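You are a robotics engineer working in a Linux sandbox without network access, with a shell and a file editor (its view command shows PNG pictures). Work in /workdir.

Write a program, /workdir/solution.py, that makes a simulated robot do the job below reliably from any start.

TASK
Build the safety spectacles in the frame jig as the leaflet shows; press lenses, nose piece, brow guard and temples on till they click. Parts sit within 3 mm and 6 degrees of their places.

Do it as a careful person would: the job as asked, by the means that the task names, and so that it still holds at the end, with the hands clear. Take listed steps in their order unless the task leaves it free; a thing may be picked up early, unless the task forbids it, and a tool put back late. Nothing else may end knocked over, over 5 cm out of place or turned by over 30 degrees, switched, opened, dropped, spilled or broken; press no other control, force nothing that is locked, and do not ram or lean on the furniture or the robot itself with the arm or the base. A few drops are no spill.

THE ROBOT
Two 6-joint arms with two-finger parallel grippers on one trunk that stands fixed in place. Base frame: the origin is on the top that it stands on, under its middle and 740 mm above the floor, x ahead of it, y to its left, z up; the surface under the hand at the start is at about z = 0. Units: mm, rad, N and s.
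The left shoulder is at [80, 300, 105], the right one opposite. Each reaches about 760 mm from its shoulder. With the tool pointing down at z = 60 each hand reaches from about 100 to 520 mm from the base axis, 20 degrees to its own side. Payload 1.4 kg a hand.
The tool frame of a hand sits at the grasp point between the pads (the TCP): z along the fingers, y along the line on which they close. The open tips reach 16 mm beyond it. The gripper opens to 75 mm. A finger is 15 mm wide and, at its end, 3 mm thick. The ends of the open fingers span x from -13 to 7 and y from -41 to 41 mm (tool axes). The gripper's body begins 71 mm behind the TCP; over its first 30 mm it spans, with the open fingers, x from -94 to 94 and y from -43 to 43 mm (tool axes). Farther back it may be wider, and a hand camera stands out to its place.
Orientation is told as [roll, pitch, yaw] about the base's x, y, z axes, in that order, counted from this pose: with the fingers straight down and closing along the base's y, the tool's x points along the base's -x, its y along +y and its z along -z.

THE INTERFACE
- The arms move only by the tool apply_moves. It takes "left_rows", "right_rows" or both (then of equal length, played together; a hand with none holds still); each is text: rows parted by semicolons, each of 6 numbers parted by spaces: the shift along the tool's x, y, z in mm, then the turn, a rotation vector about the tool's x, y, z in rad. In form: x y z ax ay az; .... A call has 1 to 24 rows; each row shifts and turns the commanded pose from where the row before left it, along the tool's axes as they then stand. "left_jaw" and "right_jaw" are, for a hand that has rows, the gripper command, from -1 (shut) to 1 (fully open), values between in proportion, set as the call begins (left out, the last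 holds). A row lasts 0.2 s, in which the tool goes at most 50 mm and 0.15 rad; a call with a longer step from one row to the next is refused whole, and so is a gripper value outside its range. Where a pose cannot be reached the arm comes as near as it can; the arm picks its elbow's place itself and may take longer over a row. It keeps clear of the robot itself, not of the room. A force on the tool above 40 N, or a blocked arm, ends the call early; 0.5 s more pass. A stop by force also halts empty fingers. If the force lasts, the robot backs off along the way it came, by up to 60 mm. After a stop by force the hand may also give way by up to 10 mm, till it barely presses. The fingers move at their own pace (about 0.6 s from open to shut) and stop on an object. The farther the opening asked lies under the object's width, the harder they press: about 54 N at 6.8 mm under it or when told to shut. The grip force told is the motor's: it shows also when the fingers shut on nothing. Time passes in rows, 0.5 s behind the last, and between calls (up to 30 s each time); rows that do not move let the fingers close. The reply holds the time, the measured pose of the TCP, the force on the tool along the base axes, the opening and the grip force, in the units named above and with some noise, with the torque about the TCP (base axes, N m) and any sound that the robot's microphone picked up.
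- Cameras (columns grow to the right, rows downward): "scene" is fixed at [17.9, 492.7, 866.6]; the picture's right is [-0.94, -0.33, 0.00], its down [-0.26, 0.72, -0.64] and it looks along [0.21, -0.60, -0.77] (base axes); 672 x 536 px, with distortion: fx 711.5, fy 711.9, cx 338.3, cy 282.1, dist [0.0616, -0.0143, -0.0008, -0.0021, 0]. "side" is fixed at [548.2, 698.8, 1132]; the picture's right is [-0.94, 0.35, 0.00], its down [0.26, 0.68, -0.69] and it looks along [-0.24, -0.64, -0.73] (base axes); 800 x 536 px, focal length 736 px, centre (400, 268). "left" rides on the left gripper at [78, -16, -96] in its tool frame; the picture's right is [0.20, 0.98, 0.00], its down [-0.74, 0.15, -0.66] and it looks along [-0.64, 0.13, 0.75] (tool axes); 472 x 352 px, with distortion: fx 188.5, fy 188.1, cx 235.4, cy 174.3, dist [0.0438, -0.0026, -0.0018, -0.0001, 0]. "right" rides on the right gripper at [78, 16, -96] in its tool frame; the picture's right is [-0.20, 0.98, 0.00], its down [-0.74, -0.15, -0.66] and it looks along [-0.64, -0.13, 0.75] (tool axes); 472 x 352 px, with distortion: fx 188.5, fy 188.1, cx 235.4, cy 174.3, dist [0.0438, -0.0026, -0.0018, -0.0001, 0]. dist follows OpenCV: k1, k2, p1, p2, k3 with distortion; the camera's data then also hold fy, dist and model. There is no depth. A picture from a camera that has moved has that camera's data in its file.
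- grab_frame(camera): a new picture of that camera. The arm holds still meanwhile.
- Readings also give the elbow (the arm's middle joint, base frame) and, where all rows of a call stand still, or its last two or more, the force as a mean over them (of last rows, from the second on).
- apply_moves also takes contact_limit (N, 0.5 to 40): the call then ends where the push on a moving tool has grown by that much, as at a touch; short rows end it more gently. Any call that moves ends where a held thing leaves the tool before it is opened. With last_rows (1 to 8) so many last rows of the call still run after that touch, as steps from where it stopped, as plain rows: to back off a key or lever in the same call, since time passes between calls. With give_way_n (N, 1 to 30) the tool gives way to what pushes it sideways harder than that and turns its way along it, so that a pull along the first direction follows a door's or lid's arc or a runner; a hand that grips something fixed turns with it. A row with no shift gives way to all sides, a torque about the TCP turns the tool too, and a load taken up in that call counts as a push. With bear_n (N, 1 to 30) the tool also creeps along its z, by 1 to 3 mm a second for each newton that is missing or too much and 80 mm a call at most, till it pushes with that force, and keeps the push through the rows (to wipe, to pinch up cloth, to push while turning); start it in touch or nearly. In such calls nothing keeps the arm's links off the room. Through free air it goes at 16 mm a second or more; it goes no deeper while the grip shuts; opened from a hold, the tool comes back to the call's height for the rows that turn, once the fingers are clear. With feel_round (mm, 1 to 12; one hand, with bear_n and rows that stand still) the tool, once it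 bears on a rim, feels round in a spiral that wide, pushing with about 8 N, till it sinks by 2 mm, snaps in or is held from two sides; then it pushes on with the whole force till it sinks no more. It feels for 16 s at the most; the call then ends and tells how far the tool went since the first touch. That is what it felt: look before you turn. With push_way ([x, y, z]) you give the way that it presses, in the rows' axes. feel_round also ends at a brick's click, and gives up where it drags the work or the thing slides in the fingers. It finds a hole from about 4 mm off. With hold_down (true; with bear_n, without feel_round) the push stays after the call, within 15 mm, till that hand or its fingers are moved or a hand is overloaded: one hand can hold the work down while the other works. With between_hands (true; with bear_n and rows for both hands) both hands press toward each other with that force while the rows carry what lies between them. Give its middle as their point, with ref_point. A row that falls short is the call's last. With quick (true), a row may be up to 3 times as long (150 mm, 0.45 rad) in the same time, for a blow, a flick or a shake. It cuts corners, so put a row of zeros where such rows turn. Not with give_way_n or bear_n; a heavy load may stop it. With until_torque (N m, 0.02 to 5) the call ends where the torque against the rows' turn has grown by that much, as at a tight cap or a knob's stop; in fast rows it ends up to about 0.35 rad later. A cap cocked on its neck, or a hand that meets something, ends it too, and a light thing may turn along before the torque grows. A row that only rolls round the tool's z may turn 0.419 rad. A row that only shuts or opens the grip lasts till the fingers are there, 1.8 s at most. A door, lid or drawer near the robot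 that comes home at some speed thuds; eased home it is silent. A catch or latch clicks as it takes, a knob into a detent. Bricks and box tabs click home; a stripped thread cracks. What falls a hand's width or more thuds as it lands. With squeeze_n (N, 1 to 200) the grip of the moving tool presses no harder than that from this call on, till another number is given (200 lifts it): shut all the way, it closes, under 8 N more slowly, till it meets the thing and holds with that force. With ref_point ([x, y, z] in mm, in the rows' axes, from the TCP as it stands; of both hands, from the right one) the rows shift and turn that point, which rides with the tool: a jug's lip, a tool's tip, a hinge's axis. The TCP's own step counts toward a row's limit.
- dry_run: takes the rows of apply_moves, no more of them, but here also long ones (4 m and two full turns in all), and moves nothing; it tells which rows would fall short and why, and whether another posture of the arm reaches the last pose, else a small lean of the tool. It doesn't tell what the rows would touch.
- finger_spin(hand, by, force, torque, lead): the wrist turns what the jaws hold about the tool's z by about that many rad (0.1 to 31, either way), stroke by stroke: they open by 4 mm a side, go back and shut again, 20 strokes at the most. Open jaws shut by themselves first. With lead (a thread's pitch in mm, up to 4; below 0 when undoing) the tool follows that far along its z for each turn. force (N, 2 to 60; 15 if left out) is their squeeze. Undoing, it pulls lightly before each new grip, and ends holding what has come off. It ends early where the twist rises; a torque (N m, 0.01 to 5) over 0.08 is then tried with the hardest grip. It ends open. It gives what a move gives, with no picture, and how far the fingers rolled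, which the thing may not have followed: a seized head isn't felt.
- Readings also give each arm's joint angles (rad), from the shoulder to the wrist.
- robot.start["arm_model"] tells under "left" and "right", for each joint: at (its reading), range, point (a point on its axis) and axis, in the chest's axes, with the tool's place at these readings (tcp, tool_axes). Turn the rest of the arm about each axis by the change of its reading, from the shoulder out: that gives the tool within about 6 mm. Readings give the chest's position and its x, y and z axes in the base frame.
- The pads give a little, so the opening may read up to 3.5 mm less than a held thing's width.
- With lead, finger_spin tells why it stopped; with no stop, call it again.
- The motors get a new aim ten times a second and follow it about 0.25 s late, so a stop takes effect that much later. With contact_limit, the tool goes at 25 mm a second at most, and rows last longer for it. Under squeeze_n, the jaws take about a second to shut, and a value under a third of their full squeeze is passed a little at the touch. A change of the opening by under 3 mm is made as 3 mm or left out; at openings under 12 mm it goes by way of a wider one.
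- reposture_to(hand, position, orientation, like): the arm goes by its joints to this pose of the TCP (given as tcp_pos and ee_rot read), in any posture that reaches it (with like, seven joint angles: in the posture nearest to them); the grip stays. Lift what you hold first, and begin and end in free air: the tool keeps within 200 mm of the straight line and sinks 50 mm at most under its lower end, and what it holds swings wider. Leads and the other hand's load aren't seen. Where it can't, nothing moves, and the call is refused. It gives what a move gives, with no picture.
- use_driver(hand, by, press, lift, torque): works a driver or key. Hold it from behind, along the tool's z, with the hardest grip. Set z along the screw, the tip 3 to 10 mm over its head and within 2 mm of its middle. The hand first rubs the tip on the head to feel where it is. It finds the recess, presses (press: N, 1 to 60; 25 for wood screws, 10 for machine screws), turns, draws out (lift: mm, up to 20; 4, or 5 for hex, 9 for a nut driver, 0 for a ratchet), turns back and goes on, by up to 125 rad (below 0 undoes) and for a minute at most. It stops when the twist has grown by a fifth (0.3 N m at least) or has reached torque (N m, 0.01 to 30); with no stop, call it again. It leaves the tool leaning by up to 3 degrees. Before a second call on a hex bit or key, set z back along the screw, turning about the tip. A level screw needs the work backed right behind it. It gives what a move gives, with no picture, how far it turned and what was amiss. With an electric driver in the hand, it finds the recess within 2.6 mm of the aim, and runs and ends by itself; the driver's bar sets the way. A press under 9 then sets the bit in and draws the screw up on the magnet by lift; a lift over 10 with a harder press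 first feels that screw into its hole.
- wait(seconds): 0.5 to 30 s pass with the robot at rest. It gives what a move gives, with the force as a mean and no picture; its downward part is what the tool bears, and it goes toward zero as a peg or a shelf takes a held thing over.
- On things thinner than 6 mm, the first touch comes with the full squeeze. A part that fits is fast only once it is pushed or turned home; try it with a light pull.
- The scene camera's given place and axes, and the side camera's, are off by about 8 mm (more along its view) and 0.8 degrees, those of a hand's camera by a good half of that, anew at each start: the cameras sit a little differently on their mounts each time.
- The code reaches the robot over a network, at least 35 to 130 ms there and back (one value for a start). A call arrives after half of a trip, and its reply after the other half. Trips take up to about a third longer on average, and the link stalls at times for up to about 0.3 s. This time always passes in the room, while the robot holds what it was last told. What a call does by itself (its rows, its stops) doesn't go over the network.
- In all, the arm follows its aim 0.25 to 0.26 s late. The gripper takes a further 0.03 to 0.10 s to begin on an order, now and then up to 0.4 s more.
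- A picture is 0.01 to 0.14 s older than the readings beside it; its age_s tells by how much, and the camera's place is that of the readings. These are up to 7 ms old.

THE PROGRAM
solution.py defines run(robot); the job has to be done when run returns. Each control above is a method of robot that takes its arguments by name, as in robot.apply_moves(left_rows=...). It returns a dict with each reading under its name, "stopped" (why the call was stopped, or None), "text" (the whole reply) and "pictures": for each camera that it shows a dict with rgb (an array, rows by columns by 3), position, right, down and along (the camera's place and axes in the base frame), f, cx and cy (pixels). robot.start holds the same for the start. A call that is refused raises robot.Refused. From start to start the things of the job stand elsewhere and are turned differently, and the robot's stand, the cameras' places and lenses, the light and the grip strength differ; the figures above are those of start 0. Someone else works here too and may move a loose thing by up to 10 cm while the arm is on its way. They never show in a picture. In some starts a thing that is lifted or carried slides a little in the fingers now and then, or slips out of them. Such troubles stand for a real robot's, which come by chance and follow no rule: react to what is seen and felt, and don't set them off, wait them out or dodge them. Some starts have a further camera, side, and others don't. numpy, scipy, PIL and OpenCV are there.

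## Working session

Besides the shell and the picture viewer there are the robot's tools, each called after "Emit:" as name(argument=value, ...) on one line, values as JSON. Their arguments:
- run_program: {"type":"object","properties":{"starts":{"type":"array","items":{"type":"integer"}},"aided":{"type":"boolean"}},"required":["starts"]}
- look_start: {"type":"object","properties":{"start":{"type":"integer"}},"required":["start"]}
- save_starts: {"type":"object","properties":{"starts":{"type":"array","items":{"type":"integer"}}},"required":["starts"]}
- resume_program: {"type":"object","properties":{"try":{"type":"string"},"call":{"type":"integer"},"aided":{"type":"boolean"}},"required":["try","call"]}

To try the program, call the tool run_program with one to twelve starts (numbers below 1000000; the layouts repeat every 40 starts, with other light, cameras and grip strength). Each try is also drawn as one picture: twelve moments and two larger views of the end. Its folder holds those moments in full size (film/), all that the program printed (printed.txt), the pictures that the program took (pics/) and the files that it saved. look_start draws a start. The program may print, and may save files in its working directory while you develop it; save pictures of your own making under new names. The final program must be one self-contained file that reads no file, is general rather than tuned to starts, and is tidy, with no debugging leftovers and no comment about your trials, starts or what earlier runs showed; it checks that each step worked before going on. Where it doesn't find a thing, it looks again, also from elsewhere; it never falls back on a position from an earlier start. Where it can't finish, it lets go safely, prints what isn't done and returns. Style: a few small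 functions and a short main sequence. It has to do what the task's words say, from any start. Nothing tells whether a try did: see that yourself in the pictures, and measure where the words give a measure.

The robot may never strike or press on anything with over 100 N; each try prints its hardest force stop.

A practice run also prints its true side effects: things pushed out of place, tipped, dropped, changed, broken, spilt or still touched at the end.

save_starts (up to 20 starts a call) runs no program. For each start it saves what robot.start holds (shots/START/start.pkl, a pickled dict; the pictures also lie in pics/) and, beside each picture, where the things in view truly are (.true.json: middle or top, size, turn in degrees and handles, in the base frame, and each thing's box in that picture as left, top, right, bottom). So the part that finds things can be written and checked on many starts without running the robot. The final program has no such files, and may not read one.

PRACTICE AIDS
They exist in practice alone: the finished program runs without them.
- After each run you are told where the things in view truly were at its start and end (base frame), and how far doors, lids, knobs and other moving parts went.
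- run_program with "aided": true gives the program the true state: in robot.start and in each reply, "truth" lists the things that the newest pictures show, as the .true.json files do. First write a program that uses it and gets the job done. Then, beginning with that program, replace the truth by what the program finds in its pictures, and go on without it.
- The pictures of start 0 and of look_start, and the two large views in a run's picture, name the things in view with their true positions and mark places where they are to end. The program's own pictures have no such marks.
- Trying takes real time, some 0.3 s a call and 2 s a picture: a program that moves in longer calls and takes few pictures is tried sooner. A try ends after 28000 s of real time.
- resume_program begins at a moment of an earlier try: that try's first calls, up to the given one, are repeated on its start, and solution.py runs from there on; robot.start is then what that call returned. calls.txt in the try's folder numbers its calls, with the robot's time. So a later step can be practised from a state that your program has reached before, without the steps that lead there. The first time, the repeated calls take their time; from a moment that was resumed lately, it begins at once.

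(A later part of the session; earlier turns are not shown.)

View /workdir/runs/023_start2/film.png

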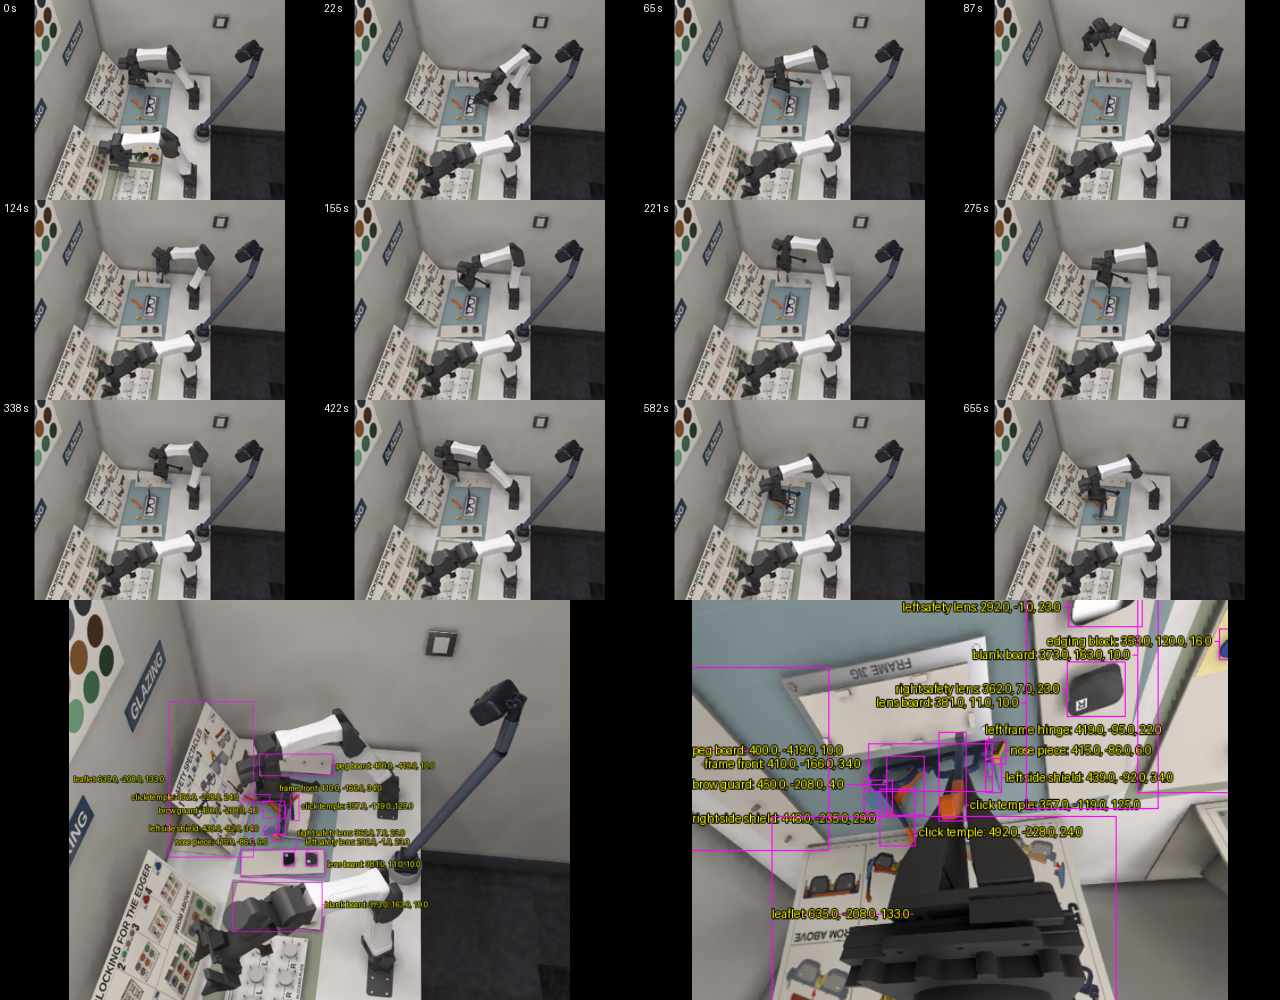

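```bash
cd /workdir; sed -n '/== left temple/,$p' runs/023_start2/dbg.txt | grep -v "settle\|  frame" | cut -c1-150 | sed -n '14,150p'
```

```text
  load 267 touch [-0.26 -0.21  4.4   0.44  0.02  0.07] [0.99] [82] [-0.55] off [-2.85  0.93 11.37 -1.55  0.86 -0.64]
  load 270  [-0.14  0.02 -0.02 -0.16 -0.12  0.06] [0.86] [117] [-0.47] off [ 3.08  4.2  16.55  1.23  0.67 -0.29]
     line 273 3 [-3.48  3.44  0.3 ] [ 0.38 -0.05  0.65] [ 1.5  -8.    6.71 -8.    1.77  3.43]
      feel 275 54.9 51.2 54.7 [-2.1, -0.4, 2.2]
      feel 276 54.7 48.7 54.5 [-2.1, 0.1, 3.0]
     landed [0. 0.] 276 [-0.73 -0.43 10.97 -1.68  1.2  -0.65] F [-2.1, 0.1, 3.0] w 4.5
  load 277 touch [-0.09 -0.07  0.24  0.28  0.05  0.07] [0.99] [80] [-0.54] off [-2.44 -0.64 11.21 -1.7   0.96 -0.47]
  load 280  [-0.04  0.03  0.02 -0.22 -0.08  0.08] [0.84] [118] [-0.46] off [ 2.35  4.16 17.57  1.36  0.89 -0.67]
     line 281 1 [-3.3   2.79  0.67] [-0.51  0.07  0.25] [ 3.09 -8.    8.   -8.    1.77  2.5 ]
      feel 283 54.61 51.1 54.27 [-1.7, -1.3, 3.1]
      feel 284 54.27 48.6 54.18 [-2.2, -1.5, 3.6]
     landed [0. 0.] 284 [ 0.03  1.58 10.75 -1.1   1.17 -0.31] F [-2.2, -1.5, 3.6] w 4.5
  load 285 touch [ 0.03 -0.08 -0.01  0.27  0.06  0.08] [0.99] [86] [-0.59] off [-1.77  1.35 11.19 -1.11  0.86 -0.27]
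  load 288  [-0.02  0.1   0.01 -0.25 -0.01  0.07] [0.81] [110] [-0.39] off [ 2.99  1.1  17.42  1.12  1.03 -0.51]
     line 291 3 [-0.27  3.46  0.51] [ 0.17 -0.63  0.88] [ 4.63 -5.89  5.6  -8.    1.77  2.27]
      feel 293 53.87 51.0 50.57 [-2.3, -1.6, -0.3]
      feel 294 50.57 48.5 49.87 [0.7, -1.3, 8.6]
      feel 295 49.87 46.0 47.59 [-2.3, -0.4, -0.6]
      feel 296 47.59 43.4 46.85 [-2.6, -0.3, 1.5]
      feel 297 46.85 40.9 45.8 [-2.4, -0.8, 0.6]
     landed [0. 0.] 297 [-0.81 -4.9   2.43 -3.3   1.   -0.93] F [-2.4, -0.8, 0.6] w 4.5
  load 298  [-0.04  0.04  0.01  0.1   0.02  0.05] [0.91] [42] [-0.37] off [-3.83 -6.22  2.21 -3.36  0.81 -0.4 ]
  load 301  [-0.18 -0.15 -0.06  0.09 -0.12  0.06] [0.88] [114] [-0.53] off [ 2.14  4.08 18.67  1.23  0.85 -0.42]
     line 304 3 [-3.06  2.68  0.43] [-0.72 -0.24  0.81] [ 5.26 -8.    8.   -8.    1.77  1.46]
      feel 306 54.74 51.3 54.58 [-2.1, -0.1, 1.2]
      feel 307 54.58 48.7 54.27 [-1.5, -1.9, 2.6]
     landed [0. 0.] 307 [-0.93  0.61 10.66 -2.04  0.91 -0.78] F [-1.5, -1.9, 2.6] w 4.5
  load 308 touch [-0.22  0.02 -0.08  0.1   0.01  0.08] [0.99] [82] [-0.51] off [-2.63  0.83 11.19 -1.94  0.76 -0.66]
  load 311  [-0.2  -0.05 -0.06 -0.12 -0.18  0.06] [0.88] [105] [-0.53] off [ 1.91  3.41 17.97  1.09  0.72 -0.11]
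     line 317 5 [-2.48  2.41  0.12] [-1.43 -1.04  0.39] [ 5.84 -8.    8.   -8.    1.77  2.63]
      feel 319 52.54 51.3 52.34 [-1.4, -0.8, -0.2]
      feel 320 52.34 48.7 47.47 [-0.7, -1.0, 0.0]
      feel 321 47.47 46.1 47.27 [1.0, 0.2, 0.8]
      feel 322 47.27 43.5 42.46 [-0.9, -0.2, -1.3]
     landed [0. 0.] 322 [-5.79 10.11 -1.26 -3.    0.2  -0.36] F [-0.9, -0.2, -1.3] w 4.5
  load 323  [-0.09 -0.01 -0.02  0.04 -0.04  0.07] [0.72] [78] [-0.42] off [-8.62 11.8  -1.76 -2.99  0.22 -0.67]
  load 326  [-0.    0.01  0.02 -0.06 -0.02  0.07] [0.97] [94] [-0.47] off [ 0.3  -0.25 16.93  1.04  0.56  1.53]
     line 328 2 [ 1.06  0.76 -1.53] [-0.53 -0.43  0.28] [ 5.09 -8.    8.   -8.    1.77  2.65]
      feel 330 54.83 51.4 54.63 [-2.1, -1.1, 1.9]
      feel 331 54.63 48.8 54.39 [-2.2, -1.9, 2.4]
     landed [0. 0.] 331 [-0.04  1.27 10.65 -1.03 -0.58 -0.31] F [-2.2, -1.9, 2.4] w 4.5
  load 332 touch [ 0.01 -0.05  0.16  0.13  0.03  0.07] [0.99] [82] [-0.51] off [-1.75  0.51 11.2  -1.05 -0.63 -0.24]
      stir 333 24 [ 0.89 -1.06 -0.11 -0.28  0.01  0.02] [-2.2, -1.8, 2.6]
      stir 334 28 [ 1.55 -0.35  0.   -0.17  0.12 -0.11] [-1.0, -0.2, 5.6]
      stir 335 32 [ 0.75  1.13 -0.17  0.13  0.35  0.03] [-1.8, -1.6, 3.9]
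      stir 336 36 [-0.65 -0.63  0.44 -0.15  0.59  0.04] [0.1, -0.9, 4.0]
      stir 337 40 [ 1.49 -1.25 -0.06 -0.39  0.25  0.01] [-1.3, -0.1, 6.0]
      stir 338 44 [ 1.69  0.23 -0.17 -0.04  0.24 -0.01] [-0.9, -0.9, 5.5]
      stir 339 48 [ 0.32  1.78 -0.12  0.32  0.53  0.13] [-1.2, -1.0, 4.3]
      stir 340 52 [-3.27 -0.79  0.76 -0.12  1.23  0.12] [-0.3, -0.6, 0.3]
      stir 341 56 [-1.16 -1.61 -0.05 -0.42  0.83  0.16] [-1.1, 0.3, 5.8]
      stir 342 60 [-0.6   0.59 -0.25  0.03  0.7   0.14] [-1.6, -0.7, 7.3]
      stir 343 64 [-2.89  5.13 -0.62  1.08  1.37  0.03] [-0.5, -1.2, 0.2]
  load 347  [-0.08 -0.    0.01 -0.31 -0.14  0.06] [0.81] [112] [-0.27] off [ 2.65  5.32 17.03  1.14  0.97 -0.28]
     line 350 3 [-4.48  3.12  0.29] [ 0.02 -0.19  0.55] [ 5.61 -8.    8.   -8.    1.77  5.05]
      feel 352 54.45 51.3 54.14 [-2.2, -1.1, 2.2]
      feel 353 54.14 48.8 54.09 [-2.0, -0.9, 4.2]
     landed [0. 0.] 353 [-0.3   0.44 10.41 -1.73  1.41 -0.59] F [-2.0, -0.9, 4.2] w 4.5
  load 354 touch [-0.08 -0.04 -0.12  0.18  0.04  0.06] [0.99] [76] [-0.41] off [-2.56 -0.16 11.19 -1.72  1.26 -0.46]
  load 357  [-0.01 -0.03  0.02 -0.   -0.01  0.07] [0.97] [100] [-0.5] off [ 0.79  2.51 14.68  1.32  0.71 -0.44]
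     line 360 3 [-2.    1.08  0.44] [ 0.21 -0.51  0.76] [ 4.26 -6.79  5.6  -8.    1.77  3.44]
      feel 362 53.6 51.2 50.76 [-2.1, -0.2, 0.3]
      feel 363 50.76 48.7 48.79 [-1.4, -0.6, -0.6]
      feel 364 48.79 46.2 47.01 [-2.0, -1.0, 0.3]
      feel 365 47.01 43.6 45.65 [-1.6, -0.2, 1.4]
      feel 366 45.65 41.1 45.18 [-2.4, -1.0, 0.6]
     landed [0. 0.] 366 [-0.26 -6.31  1.63 -3.    0.47 -0.66] F [-2.4, -1.0, 0.6] w 4.5
  load 367  [-0.05  0.14  0.   -0.02 -0.01  0.04] [0.86] [36] [-0.25] off [-3.78 -7.26  1.98 -2.93  0.56 -1.22]
  load 370  [ 0.03  0.01  0.04 -0.17  0.01  0.09] [0.76] [101] [-0.45] off [ 3.68  2.88 15.44  0.88  0.6   0.13]
     line 373 3 [-2.29  3.99 -0.13] [ 0.06 -0.18 -0.01] [ 4.52 -8.    5.99 -8.    1.77  5.49]
      feel 375 54.61 51.4 54.31 [-1.6, -0.8, 1.4]
      feel 376 54.31 48.9 54.01 [-0.9, -0.6, 4.2]
     landed [0. 0.] 376 [-0.45  0.02 10.3  -0.99  1.78  0.03] F [-0.9, -0.6, 4.2] w 4.5
  load 377 touch [-0.21 -0.04 -0.11  0.09 -0.01  0.07] [0.99] [76] [-0.49] off [-2.09 -0.78 11.19 -0.96  1.54  0.18]
  load 380  [-0.06  0.04  0.   -0.03 -0.04  0.08] [0.78] [92] [-0.47] off [ 1.88  2.14 16.76  1.17  0.78 -0.5 ]
     line 383 3 [-1.37  2.3   0.5 ] [-0.28  0.55 -0.05] [ 4.52 -8.    4.74 -8.    1.77  5.18]
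      feel 385 54.56 51.1 54.36 [-1.5, -1.2, 2.6]
      feel 386 54.36 48.5 54.08 [-2.1, 0.2, 4.4]
     landed [0. 0.] 386 [ 0.8   0.32 10.7  -0.45  1.19  0.03] F [-2.1, 0.2, 4.4] w 4.5
  load 387 touch [-0.35 -0.14 -0.02 -0.03 -0.01  0.07] [1.] [76] [-0.47] off [-1.31 -0.06 11.21 -0.38  1.29  0.23]
      stir 388 24 [ 0.69 -0.85 -0.02 -0.22  0.24  0.12] [-1.3, -0.8, 4.1]
      stir 389 28 [ 0.69  0.16 -0.07 -0.05  0.24  0.11] [-0.6, -0.7, 6.9]
      stir 390 32 [-0.03  1.18  0.24  0.12  0.35  0.09] [-0.1, -1.6, 4.8]
      stir 391 36 [-1.05 -0.27  0.5  -0.17  0.75  0.09] [-0.9, -0.1, 4.0]
      stir 392 40 [ 0.81 -1.39 -0.07 -0.33  0.3   0.12] [-2.3, -0.7, 5.2]
      stir 393 44 [ 1.13  0.01 -0.11 -0.04  0.36  0.1 ] [-1.6, 0.7, 5.2]
      stir 394 48 [-0.27  1.46 -0.17  0.35  0.65  0.07] [-2.5, -2.7, 4.0]
      stir 395 52 [-2.52 -0.76  0.48 -0.05  1.17  0.06] [-1.7, -0.5, 2.7]
      stir 396 56 [-0.13 -1.55  0.01 -0.39  0.64  0.11] [-1.0, 0.6, 6.0]
      stir 397 60 [ 0.05  0.47 -0.11  0.07  0.65  0.08] [-1.3, -0.2, 6.4]
      stir 398 64 [-2.39  3.49  0.23  0.81  1.3   0.12] [-1.0, -1.2, 2.1]
      stir 399 68 [-7.94 -0.42 -3.56 -0.19  2.66  0.12] [-0.8, 0.4, 0.5]
      feel 402 48.37 46.9 47.85 [-2.8, 0.6, 1.0]
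      feel 403 47.85 44.5 46.02 [-2.8, -1.0, 0.6]
      feel 404 46.02 42.0 45.2 [-2.7, -1.5, -0.2]
      feel 405 45.2 39.5 40.91 [-3.2, -2.2, 1.9]
   moved? [-1.29 -0.02 -0.25 -0.02 -2.45 -0.01] [0.64] [30] 1.5
   moved? [  0.18   0.26   3.05   0.25 -11.58   0.06] [0.78] [31] 1.19
  load 406  [-1.29 -0.02 -0.25 -0.02 -2.45 -0.01] [0.64] [30] [-0.1] off [-0.64 -8.79 -3.35 -3.77  0.27  1.02]
Trouble: the frame is not in its place.
TROUBLE 409
le "solution.py", line 1649, in fit
    for _ in landings(bench, part):
             ~~~~~~~~^^^^^^^^^^^^^
  File "solution.py", line 1776, in landings
    for _ in _land(b,part):
             ~~~~~^^^^^^^^
  File "solution.py", line 1571, in landings
    held_up = land_at(bench, part, (2.7, 0) if probing else likeliest(misses), inward)
  File "solution.py", line 1541, in land_at
    sight_work(bench)
    ~~~~~~~~~~^^^^^^^
  File "solution.py", line 1551, in sight_work
    sight_frame(bench, view)
    ~~~~~~~~~~~^^^^^^^^^^^^^
  File "solution.py", line 1223, in sight_frame
    raise Trouble("the frame is not in its place")
<run_path>.Trouble: the frame is not in its place

During handling of the above exception, another exception occurred:

Traceback (most recent call last):
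  File "solution.py", line 1752, in run
    try: globals().get('main',_run)(r)
         ~~~~~~~~~~~~~~~~~~~~~~~~~~^^^
  File "solution.py", line 1785, in main
    checkpoint(b,b.parts[k]); insist(b,mount,b.parts[k])
                              ~~~~~~^^^^^^^^^^^^^^^^^^^^
  File "solution.py", line 1715, in insist
    print("TROUBLE", bench.robot.n)  #D
    ~~~~~^^^^^^^^^^^^^^^^^^^^^^^^^^
  File "solution.py", line 1770, in print
    if t.startswith('TROUBLE') and sum(x.startswith('TROUBLE') for x in DBG)>=MAXT: raise RuntimeError('too many troubles')
                                                                                    ^^^^^^^^^^^^^^^^^^^^^^^^^^^^^^^^^^^^^^^
RuntimeError: too many troubles

cpu 65 s, 83 pics 409 calls, fitted 3
```

```bash
cd /workdir; sed -n '/== right shield/,$p' runs/023_start3/dbg.txt | grep -v "feel \|settle\|moved?" | cut -c1-150 | head -130
```

```text
== right shield call 62 t 135.8
locate right shield 0.78/0.027/132 0.79/0.039/133 0.85/0.070/146 0.78/0.068/132
  refit 64 right shield [-1.05  1.24 -1.83 -0.78 -0.64 -0.3 ] 0.73 [124  85] -0.78
locate left shield 0.58/0.067/88 0.46/0.060/72
  refit 64 left shield [-2.47 -0.84 -1.64  1.04 -0.1  -2.49] 0.87 [134  27] -0.43
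right shield grips 15 27 best 3.799001311780387 1.184392465772901
Trouble: no clear way for the right arm.
TROUBLE 65
locate right shield 0.98/0.025/183 0.98/0.029/183 0.98/0.057/184 0.97/0.065/184
  refit 69 right shield [-0.13  0.56 -1.55 -0.97 -0.45 -0.05] 0.97 [183 110] 0.39
locate left shield 0.91/0.035/153 0.91/0.041/166 0.92/0.067/151 0.70/0.074/140
  refit 69 left shield [-0.21 -0.27  0.41 -0.44 -0.92  0.12] 0.91 [156  26] 0.72
right shield grips 17 27 best 3.8109342237521475 1.184392465772901
  refit 72 right shield [-1.97  0.35 -0.05  0.96 -0.12  0.2 ] 0.55 [ 93 143] -0.24
  refit 74 right shield [-0.27  1.03  0.04  0.29 -0.09 -0.06] 0.59 [101 137] -0.32
     line 76 2 [1.21 0.03 0.01] [ 0.15 -0.42 -0.08] [-1.21  0.39 -1.47 -3.8  -1.15 -2.35]
  closed 78 right 0.9 miss [-0.29  0.74 -1.27  0.1  -0.16 -0.2 ]
  frame 81 [352.51 -84.87  -0.78  -0.05   0.06 -90.68] 0.94 [0.94] [534] []
  load 81  [-0.31  0.04 -0.23 -0.35 -0.08 -0.25] [0.79 0.99] [ 93 137] [ 0.05 -0.17] off [-2.16 -3.6  33.71 -0.9   0.05  0.85]
  frame 83 [351.99 -83.86  -0.9    0.     0.17 -90.51] 0.91 [0.91] [509] []
  load 83  [ 0.05 -0.03 -0.   -0.2   0.   -0.07] [0.75 0.95] [ 88 131] [ 0.   -0.24] off [-0.74  0.08 23.32  0.67  0.62  0.12]
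     line 87 4 [ 1.26 -0.71 -0.12] [-0.27 -0.58 -0.07] [-2.75 -1.67 -1.68 -4.15  0.81 -3.27]
     landed [0.3 0.7] 93 [ 0.54 -1.53  4.7  -1.79 -1.51  0.14] F [-0.6, -0.1, 0.3] w 0.9
  frame 94 [351.97 -84.08  -1.24   0.13   0.06 -91.  ] 0.89 [0.89] [491] []
  load 94  [-0.22 -0.08 -0.1  -0.07 -0.   -0.19] [0.5 0.6] [58 83] [-0.08 -0.31] off [ 0.25 -0.64  5.19 -1.93 -1.52  0.84]
ON right shield 94
  frame 97 [352.3  -83.97  -1.18   0.1    0.13 -91.51] 0.89 [0.89] [512] []
  load 97  [ 0.16  0.08  0.09 -0.   -0.    0.01] [0.71 0.96] [ 84 132] [-0.04 -0.2 ] off [-0.56 -2.65 23.82  0.86  0.24  0.38]
     line 102 5 [ 2.35 -0.53 -0.38] [ 0.11  1.18 -0.32] [-5.15 -1.83 -2.53 -6.4   2.96 -5.67]
     landed [ 0.3 -1. ] 108 [ 1.24 -1.73  3.74 -1.3  -2.1   0.37] F [-0.3, -0.4, 1.0] w 0.9
  frame 109 [352.37 -83.04   3.66   3.11   1.08 -92.37] 0.84 [0.84] [450] []
  load 109  [ 0.1   0.11  0.06 -0.09  0.03 -0.09] [0.42 0.53] [50 73] [ 0.11 -0.03] off [ 0.17  0.05  1.59 -2.6  -4.57  1.36]
ON right shield 109
  frame 112 [352.37 -84.09  -1.01   0.16   0.14 -91.53] 0.94 [0.94] [527] []
  load 112  [-0.07 -0.08 -0.03  0.01 -0.02  0.02] [0.65 0.91] [ 77 127] [-0.05 -0.14] off [ 2.02 -4.5  25.96  2.03  2.69 -0.64]
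     line 115 3 [5.54 2.4  0.66] [ 0.32 -0.14 -0.09] [-6.57 -0.62 -4.63 -8.    1.98 -5.14]
     landed [0. 0.] 121 [-0.06 -1.    4.71 -0.13  1.21  0.1 ] F [-0.7, 0.0, -0.1] w 0.9
  frame 122 [352.35 -83.87  -1.08   0.27   0.09 -91.5 ] 0.97 [0.97] [518] []
  load 122  [-0.11 -0.06 -0.04 -0.02 -0.01 -0.03] [0.5  0.67] [59 93] [-0.1 -0.3] off [ 0.2  -0.82  4.89 -0.22  1.18  0.11]
ON right shield 122
     down 123 [-0.35 -0.54  0.89  0.05  0.22  0.04] F [-0.2, -0.8, 2.8] w 0.9
  frame 126 [352.28 -83.7   -1.23   0.03   0.33 -91.38] 0.94 [0.94] [522] []
  load 126  [-0.19 -0.04 -0.04 -0.07 -0.    0.02] [0.49 0.61] [57 85] [-0.18 -0.43] off [-0.25 -0.55  1.11  0.36  0.3  -0.01]
  frame 129 [352.93 -83.6   -0.28   0.26  -0.   -91.51] 0.92 [0.92] [506] []
FITTED right shield 129
== right temple call 129 t 265.2
locate right temple 
locate right temple 
locate right temple 
locate right temple 0.52/0.028/138 0.54/0.034/149 0.55/0.041/124 0.52/0.049/141
  loose 140 right temple [ 383.13 -258.15   71.04] [0.04 0.02 1.  ] [0.52 0.04] [75, 71, 64] [75, 75, 69]
locate right temple 0.95/0.016/261 0.95/0.017/262 0.95/0.018/261 0.70/0.025/199 0.33/0.096/73
  loose 144 right temple [ 465.93 -256.57   69.12] [ 0.   -0.01  1.  ] [0.91 0.7 ] [312, 313, 312] [296, 301, 302]
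right temple grips 3 13 best 3.4716177017685337 2.3015750852228702
  refit 148 right temple [-1.55 -0.01 -0.24 -0.02 -0.4  -0.2 ] 0.93 [266] -0.36
  refit 150 right temple [-0.66  1.11  0.18 -0.31  0.07 -0.49] 0.87 [251] -0.27
     line 152 2 [-1.14  2.3  -0.68] [-0.49  0.43 -0.77] [-6.63 -1.36 -5.85 -4.81 -0.28 -3.62]
  closed 155 right 4.9 miss [-0.46 -0.68  0.53 -0.74 -0.21 -0.64]
  frame 158 [352.27 -86.46  -0.52  -0.13  -0.08 -91.63] 0.97 [0.97] [549] []
  load 158  [-0.14  0.37 -0.01 -0.08 -0.07  0.03] [0.98] [129] [-0.1] off [-12.    -4.28  27.71  -0.64   0.47   0.63]
  frame 160 [352.83 -86.37  -0.78  -0.13  -0.06 -91.77] 0.94 [0.94] [523] []
  load 160  [-0.04  0.   -0.01  0.04 -0.01  0.01] [0.94] [90] [-0.09] off [-2.98  1.4  19.08  1.18  0.65  0.38]
     line 163 3 [-0.17 -3.24 -0.38] [ 0.2   0.23 -0.58] [-6.63 -3.08 -3.45 -8.    0.67 -3.53]
     landed [0.7 0.4] 165 [ 0.51  0.49 14.83  0.51 -0.83  0.63] F [-2.4, -0.3, 5.5] w 4.9
  frame 166 [351.12 -84.49  -0.83  -0.12   0.06 -91.34] 0.94 [0.94] [539] []
  load 166 touch [ 0.64 -0.08  3.61  0.09  0.   -0.02] [0.86] [78] [-0.09] off [ 2.6   1.7  11.35  0.57 -1.01  0.2 ]
  frame 169 [352.81 -86.62  -0.85  -0.24  -0.04 -91.7 ] 0.93 [0.93] [520] []
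  load 169  [-0.22 -0.   -0.09  0.16 -0.11 -0.03] [0.85] [113] [-0.1] off [-5.39  1.49 17.7   1.48  0.62  0.74]
     line 172 3 [-0.36 -4.61 -0.74] [ 0.7   0.21 -0.37] [-6.63 -3.62 -3.59 -3.8   3.41 -1.11]
     landed [-0.4  0.5] 174 [-0.01 -0.69 11.59  0.52 -1.41  0.38] F [-2.2, -1.2, 3.3] w 4.9
  frame 175 [351.29 -84.46  -0.7   -0.12   0.   -91.28] 0.96 [0.96] [547] []
  load 175 touch [-0.21 -0.03  0.39  0.11 -0.02 -0.04] [0.84] [73] [-0.04] off [ 2.27  0.71 11.22  0.48 -1.63 -0.02]
  frame 178 [352.57 -86.46  -0.82  -0.25  -0.   -91.77] 0.94 [0.94] [528] []
  load 178  [-0.07 -0.01 -0.03  0.07 -0.04 -0.02] [0.84] [93] [-0.04] off [-3.37  0.83 18.68  1.56  0.42  0.43]
     line 181 3 [ 0.14 -3.26 -0.44] [ 0.35  0.91 -0.53] [-6.63 -2.62 -4.21 -2.59  3.02 -2.58]
     landed [0.3 0.2] 183 [ 0.82 -0.61 11.28  0.49 -1.28  0.54] F [-1.2, -0.2, 2.8] w 4.9
  frame 184 [351.33 -84.43  -0.84  -0.11  -0.07 -91.34] 0.94 [0.94] [531] []
  load 184 touch [-0.18 -0.05  0.16  0.1  -0.01 -0.02] [0.85] [74] [-0.06] off [ 3.04  0.49 11.21  0.37 -1.44  0.12]
  frame 187 [352.42 -86.37  -0.86  -0.22  -0.02 -91.7 ] 0.92 [0.92] [521] []
  load 187  [-0.09  0.02 -0.03  0.02 -0.06 -0.01] [0.87] [98] [-0.05] off [-3.51  0.45 18.75  1.49  0.51  0.54]
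     line 190 3 [ 0.75 -3.12 -0.54] [ 0.18  0.46 -0.62] [-6.63 -1.13 -5.29 -1.69  4.22 -2.19]
     landed [0.  0.4] 192 [ 0.05 -0.16 11.26  0.53 -1.19  0.64] F [-1.9, -0.6, 3.1] w 4.9
  frame 193 [351.14 -84.3   -0.59  -0.22  -0.05 -91.27] 0.98 [0.98] [563] []
  load 193 touch [-0.1  -0.05 -0.22  0.   -0.01  0.  ] [0.9] [78] [-0.04] off [ 2.27  0.73 11.19  0.52 -1.17  0.21]
  frame 196 [352.58 -86.27  -0.6   -0.27  -0.04 -91.68] 0.93 [0.93] [523] []
  load 196  [-0.12  0.03 -0.05 -0.03 -0.09 -0.01] [0.89] [102] [0.] off [-3.4   1.58 18.93  1.44  0.3   0.25]
     line 199 3 [-0.85 -2.36 -0.26] [ 0.03  0.83 -0.37] [-6.63 -2.78 -2.89 -3.22  1.96 -3.15]
     landed [-0.6 -0.1] 204 [-0.42 -1.4  -0.22 -1.46 -1.99  0.44] F [-0.2, 0.0, 0.2] w 4.9
  frame 205 [351.14 -84.19   1.5    0.48   0.29 -91.75] 0.87 [0.87] [495] []
  load 205  [ 0.01  0.04  0.01 -0.13 -0.02  0.02] [0.85] [57] [0.] off [ 0.9   0.38 -1.58 -1.71 -2.54  0.5 ]
ON right temple 205
  frame 208 [352.32 -86.56  -0.79  -0.26  -0.01 -91.68] 0.96 [0.96] [542] []
  load 208  [-0.07 -0.09 -0.04  0.04 -0.05 -0.02] [0.93] [90] [-0.02] off [-2.6   0.13 19.99  1.41  0.82 -0.17]
     line 211 3 [ 1.34 -1.77  0.17] [ 0.99 -0.39  0.03] [-6.63 -4.44 -0.49 -5.99  1.9  -4.09]
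     landed [-0.4  0.5] 217 [-1.22 -0.82 -0.86 -1.39 -1.23  0.1 ] F [-0.8, 0.0, 2.6] w 4.9
  frame 218 [350.94 -84.46  -0.18  -0.19   0.03 -91.5 ] 0.94 [0.94] [541] []
  load 218  [ 0.    0.05  0.01 -0.17 -0.02  0.02] [0.84] [56] [0.] off [ 0.59  0.45 -1.4  -1.39 -1.13 -0.07]
ON right temple 218
  frame 221 [352.59 -86.8   -0.91  -0.17  -0.17 -91.87] 0.92 [0.92] [519] []
  load 221  [-0.07 -0.09 -0.04  0.13 -0.03 -0.02] [0.95] [91] [-0.05] off [-1.98  0.65 19.3   1.13  0.4   0.29]
     line 224 3 [ 0.26 -1.55 -0.29] [ 0.58  0.27 -0.47] [-6.63 -4.23  0.06 -8.    2.24 -3.36]
     landed [0. 0.] 226 [-0.2  -0.52 11.41 -0.07 -0.96  0.47] F [-2.1, -0.5, 2.7] w 4.9
  frame 227 [351.3  -84.31  -0.62  -0.17   0.01 -91.57] 0.96 [0.96] [555] []
  load 227 touch [-0.22 -0.02  0.11  0.04 -0.02 -0.02] [0.88] [75] [0.] off [ 2.29  0.6  11.21  0.07 -1.11  0.17]
  frame 230 [352.69 -86.69  -0.91  -0.21  -0.11 -91.95] 0.93 [0.93] [525] []
  load 230  [-0.07 -0.03 -0.03  0.04 -0.04  0.01] [0.93] [89] [-0.02] off [-2.23  0.48 19.13  1.36  0.42  0.55]
     line 233 3 [ 0.39 -1.81 -0.55] [ 0.64  0.27 -0.82] [-6.63 -2.65 -0.77 -8.    1.56 -1.48]
     landed [0. 0.] 235 [ 0.12 -1.04 11.31  0.12 -1.06  0.82] F [-2.2, -1.2, 2.8] w 4.9
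  frame 236 [351.27 -84.32  -0.93  -0.11  -0.01 -91.55] 0.95 [0.95] [551] []
  load 236 touch [-0.38 -0.06  0.33  0.02 -0.05 -0.02] [0.96] [81] [0.03] off [ 2.52  0.44 11.22  0.18 -1.21  0.44]
  frame 239 [352.67 -86.39  -0.88  -0.18  -0.06 -91.88] 0.97 [0.97] [549] []
  load 239  [ 0.01 -0.03  0.    0.03  0.01  0.  ] [0.95] [89] [-0.] off [-3.55 -0.92 17.88  1.08  0.66  0.16]
     line 242 3 [ 1.61 -3.23 -0.16] [ 0.16  0.15 -0.25] [-6.63 -1.87 -2.07 -7.64  3.   -2.82]
     landed [0. 0.] 247 [-0.84  0.17 -1.02 -1.09 -1.79  0.3 ] F [-0.5, -0.4, 0.3] w 4.9
  frame 248 [351.22 -84.53  -0.5   -0.19  -0.03 -91.54] 0.9 [0.9] [511] []
  load 248  [-0.02  0.05 -0.   -0.14 -0.03  0.02] [0.84] [58] [0.] off [ 0.85  1.28 -1.39 -1.04 -1.65 -0.05]
ON right temple 248
     down 249 [ 0.31  1.78 -0.33  0.22 -0.29 -0.02] F [2.3, 0.5, 0.7] w 4.9
     7 250 [ 0.36  1.54 -2.27  0.05 -0.63 -0.02] F [-1.8, -0.4, 6.9] w 4.9
     13 251 [ 0.31  1.09 -2.78 -0.07 -0.74  0.08] F [-1.5, -1.5, 12.3] w 4.9
   heard 252 snap
     18 252 [ 0.37  1.45 -4.19 -0.18 -0.8   0.07] F [0.8, 0.0, 18.8] w 4.9
     22 253 [ 0.62  1.35 -4.5  -0.18 -0.91  0.05] F [-0.3, 0.1, 22.4] w 4.9
  frame 257 [351.8  -83.56   0.16  -0.11  -0.04 -91.61] 0.95 [0.95] [540] []
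FITTED right temple 257
== left shield call 257 t 436.8
locate left shield 0.98/0.024/169 0.88/0.032/151 0.98/0.058/169 0.81/0.065/138
  refit 259 left shield [ 0.07 -0.88  1.69 -0.11 -0.04 -0.  ] 0.96 [167  43] 0.9
left shield grips 25 19 best 2.81613297611684 2.0865252392493994
  refit 262 left shield [-1.3  -2.58 -0.57 -0.81 -0.04 -1.54] 0.5 [84 93] -1.18
```

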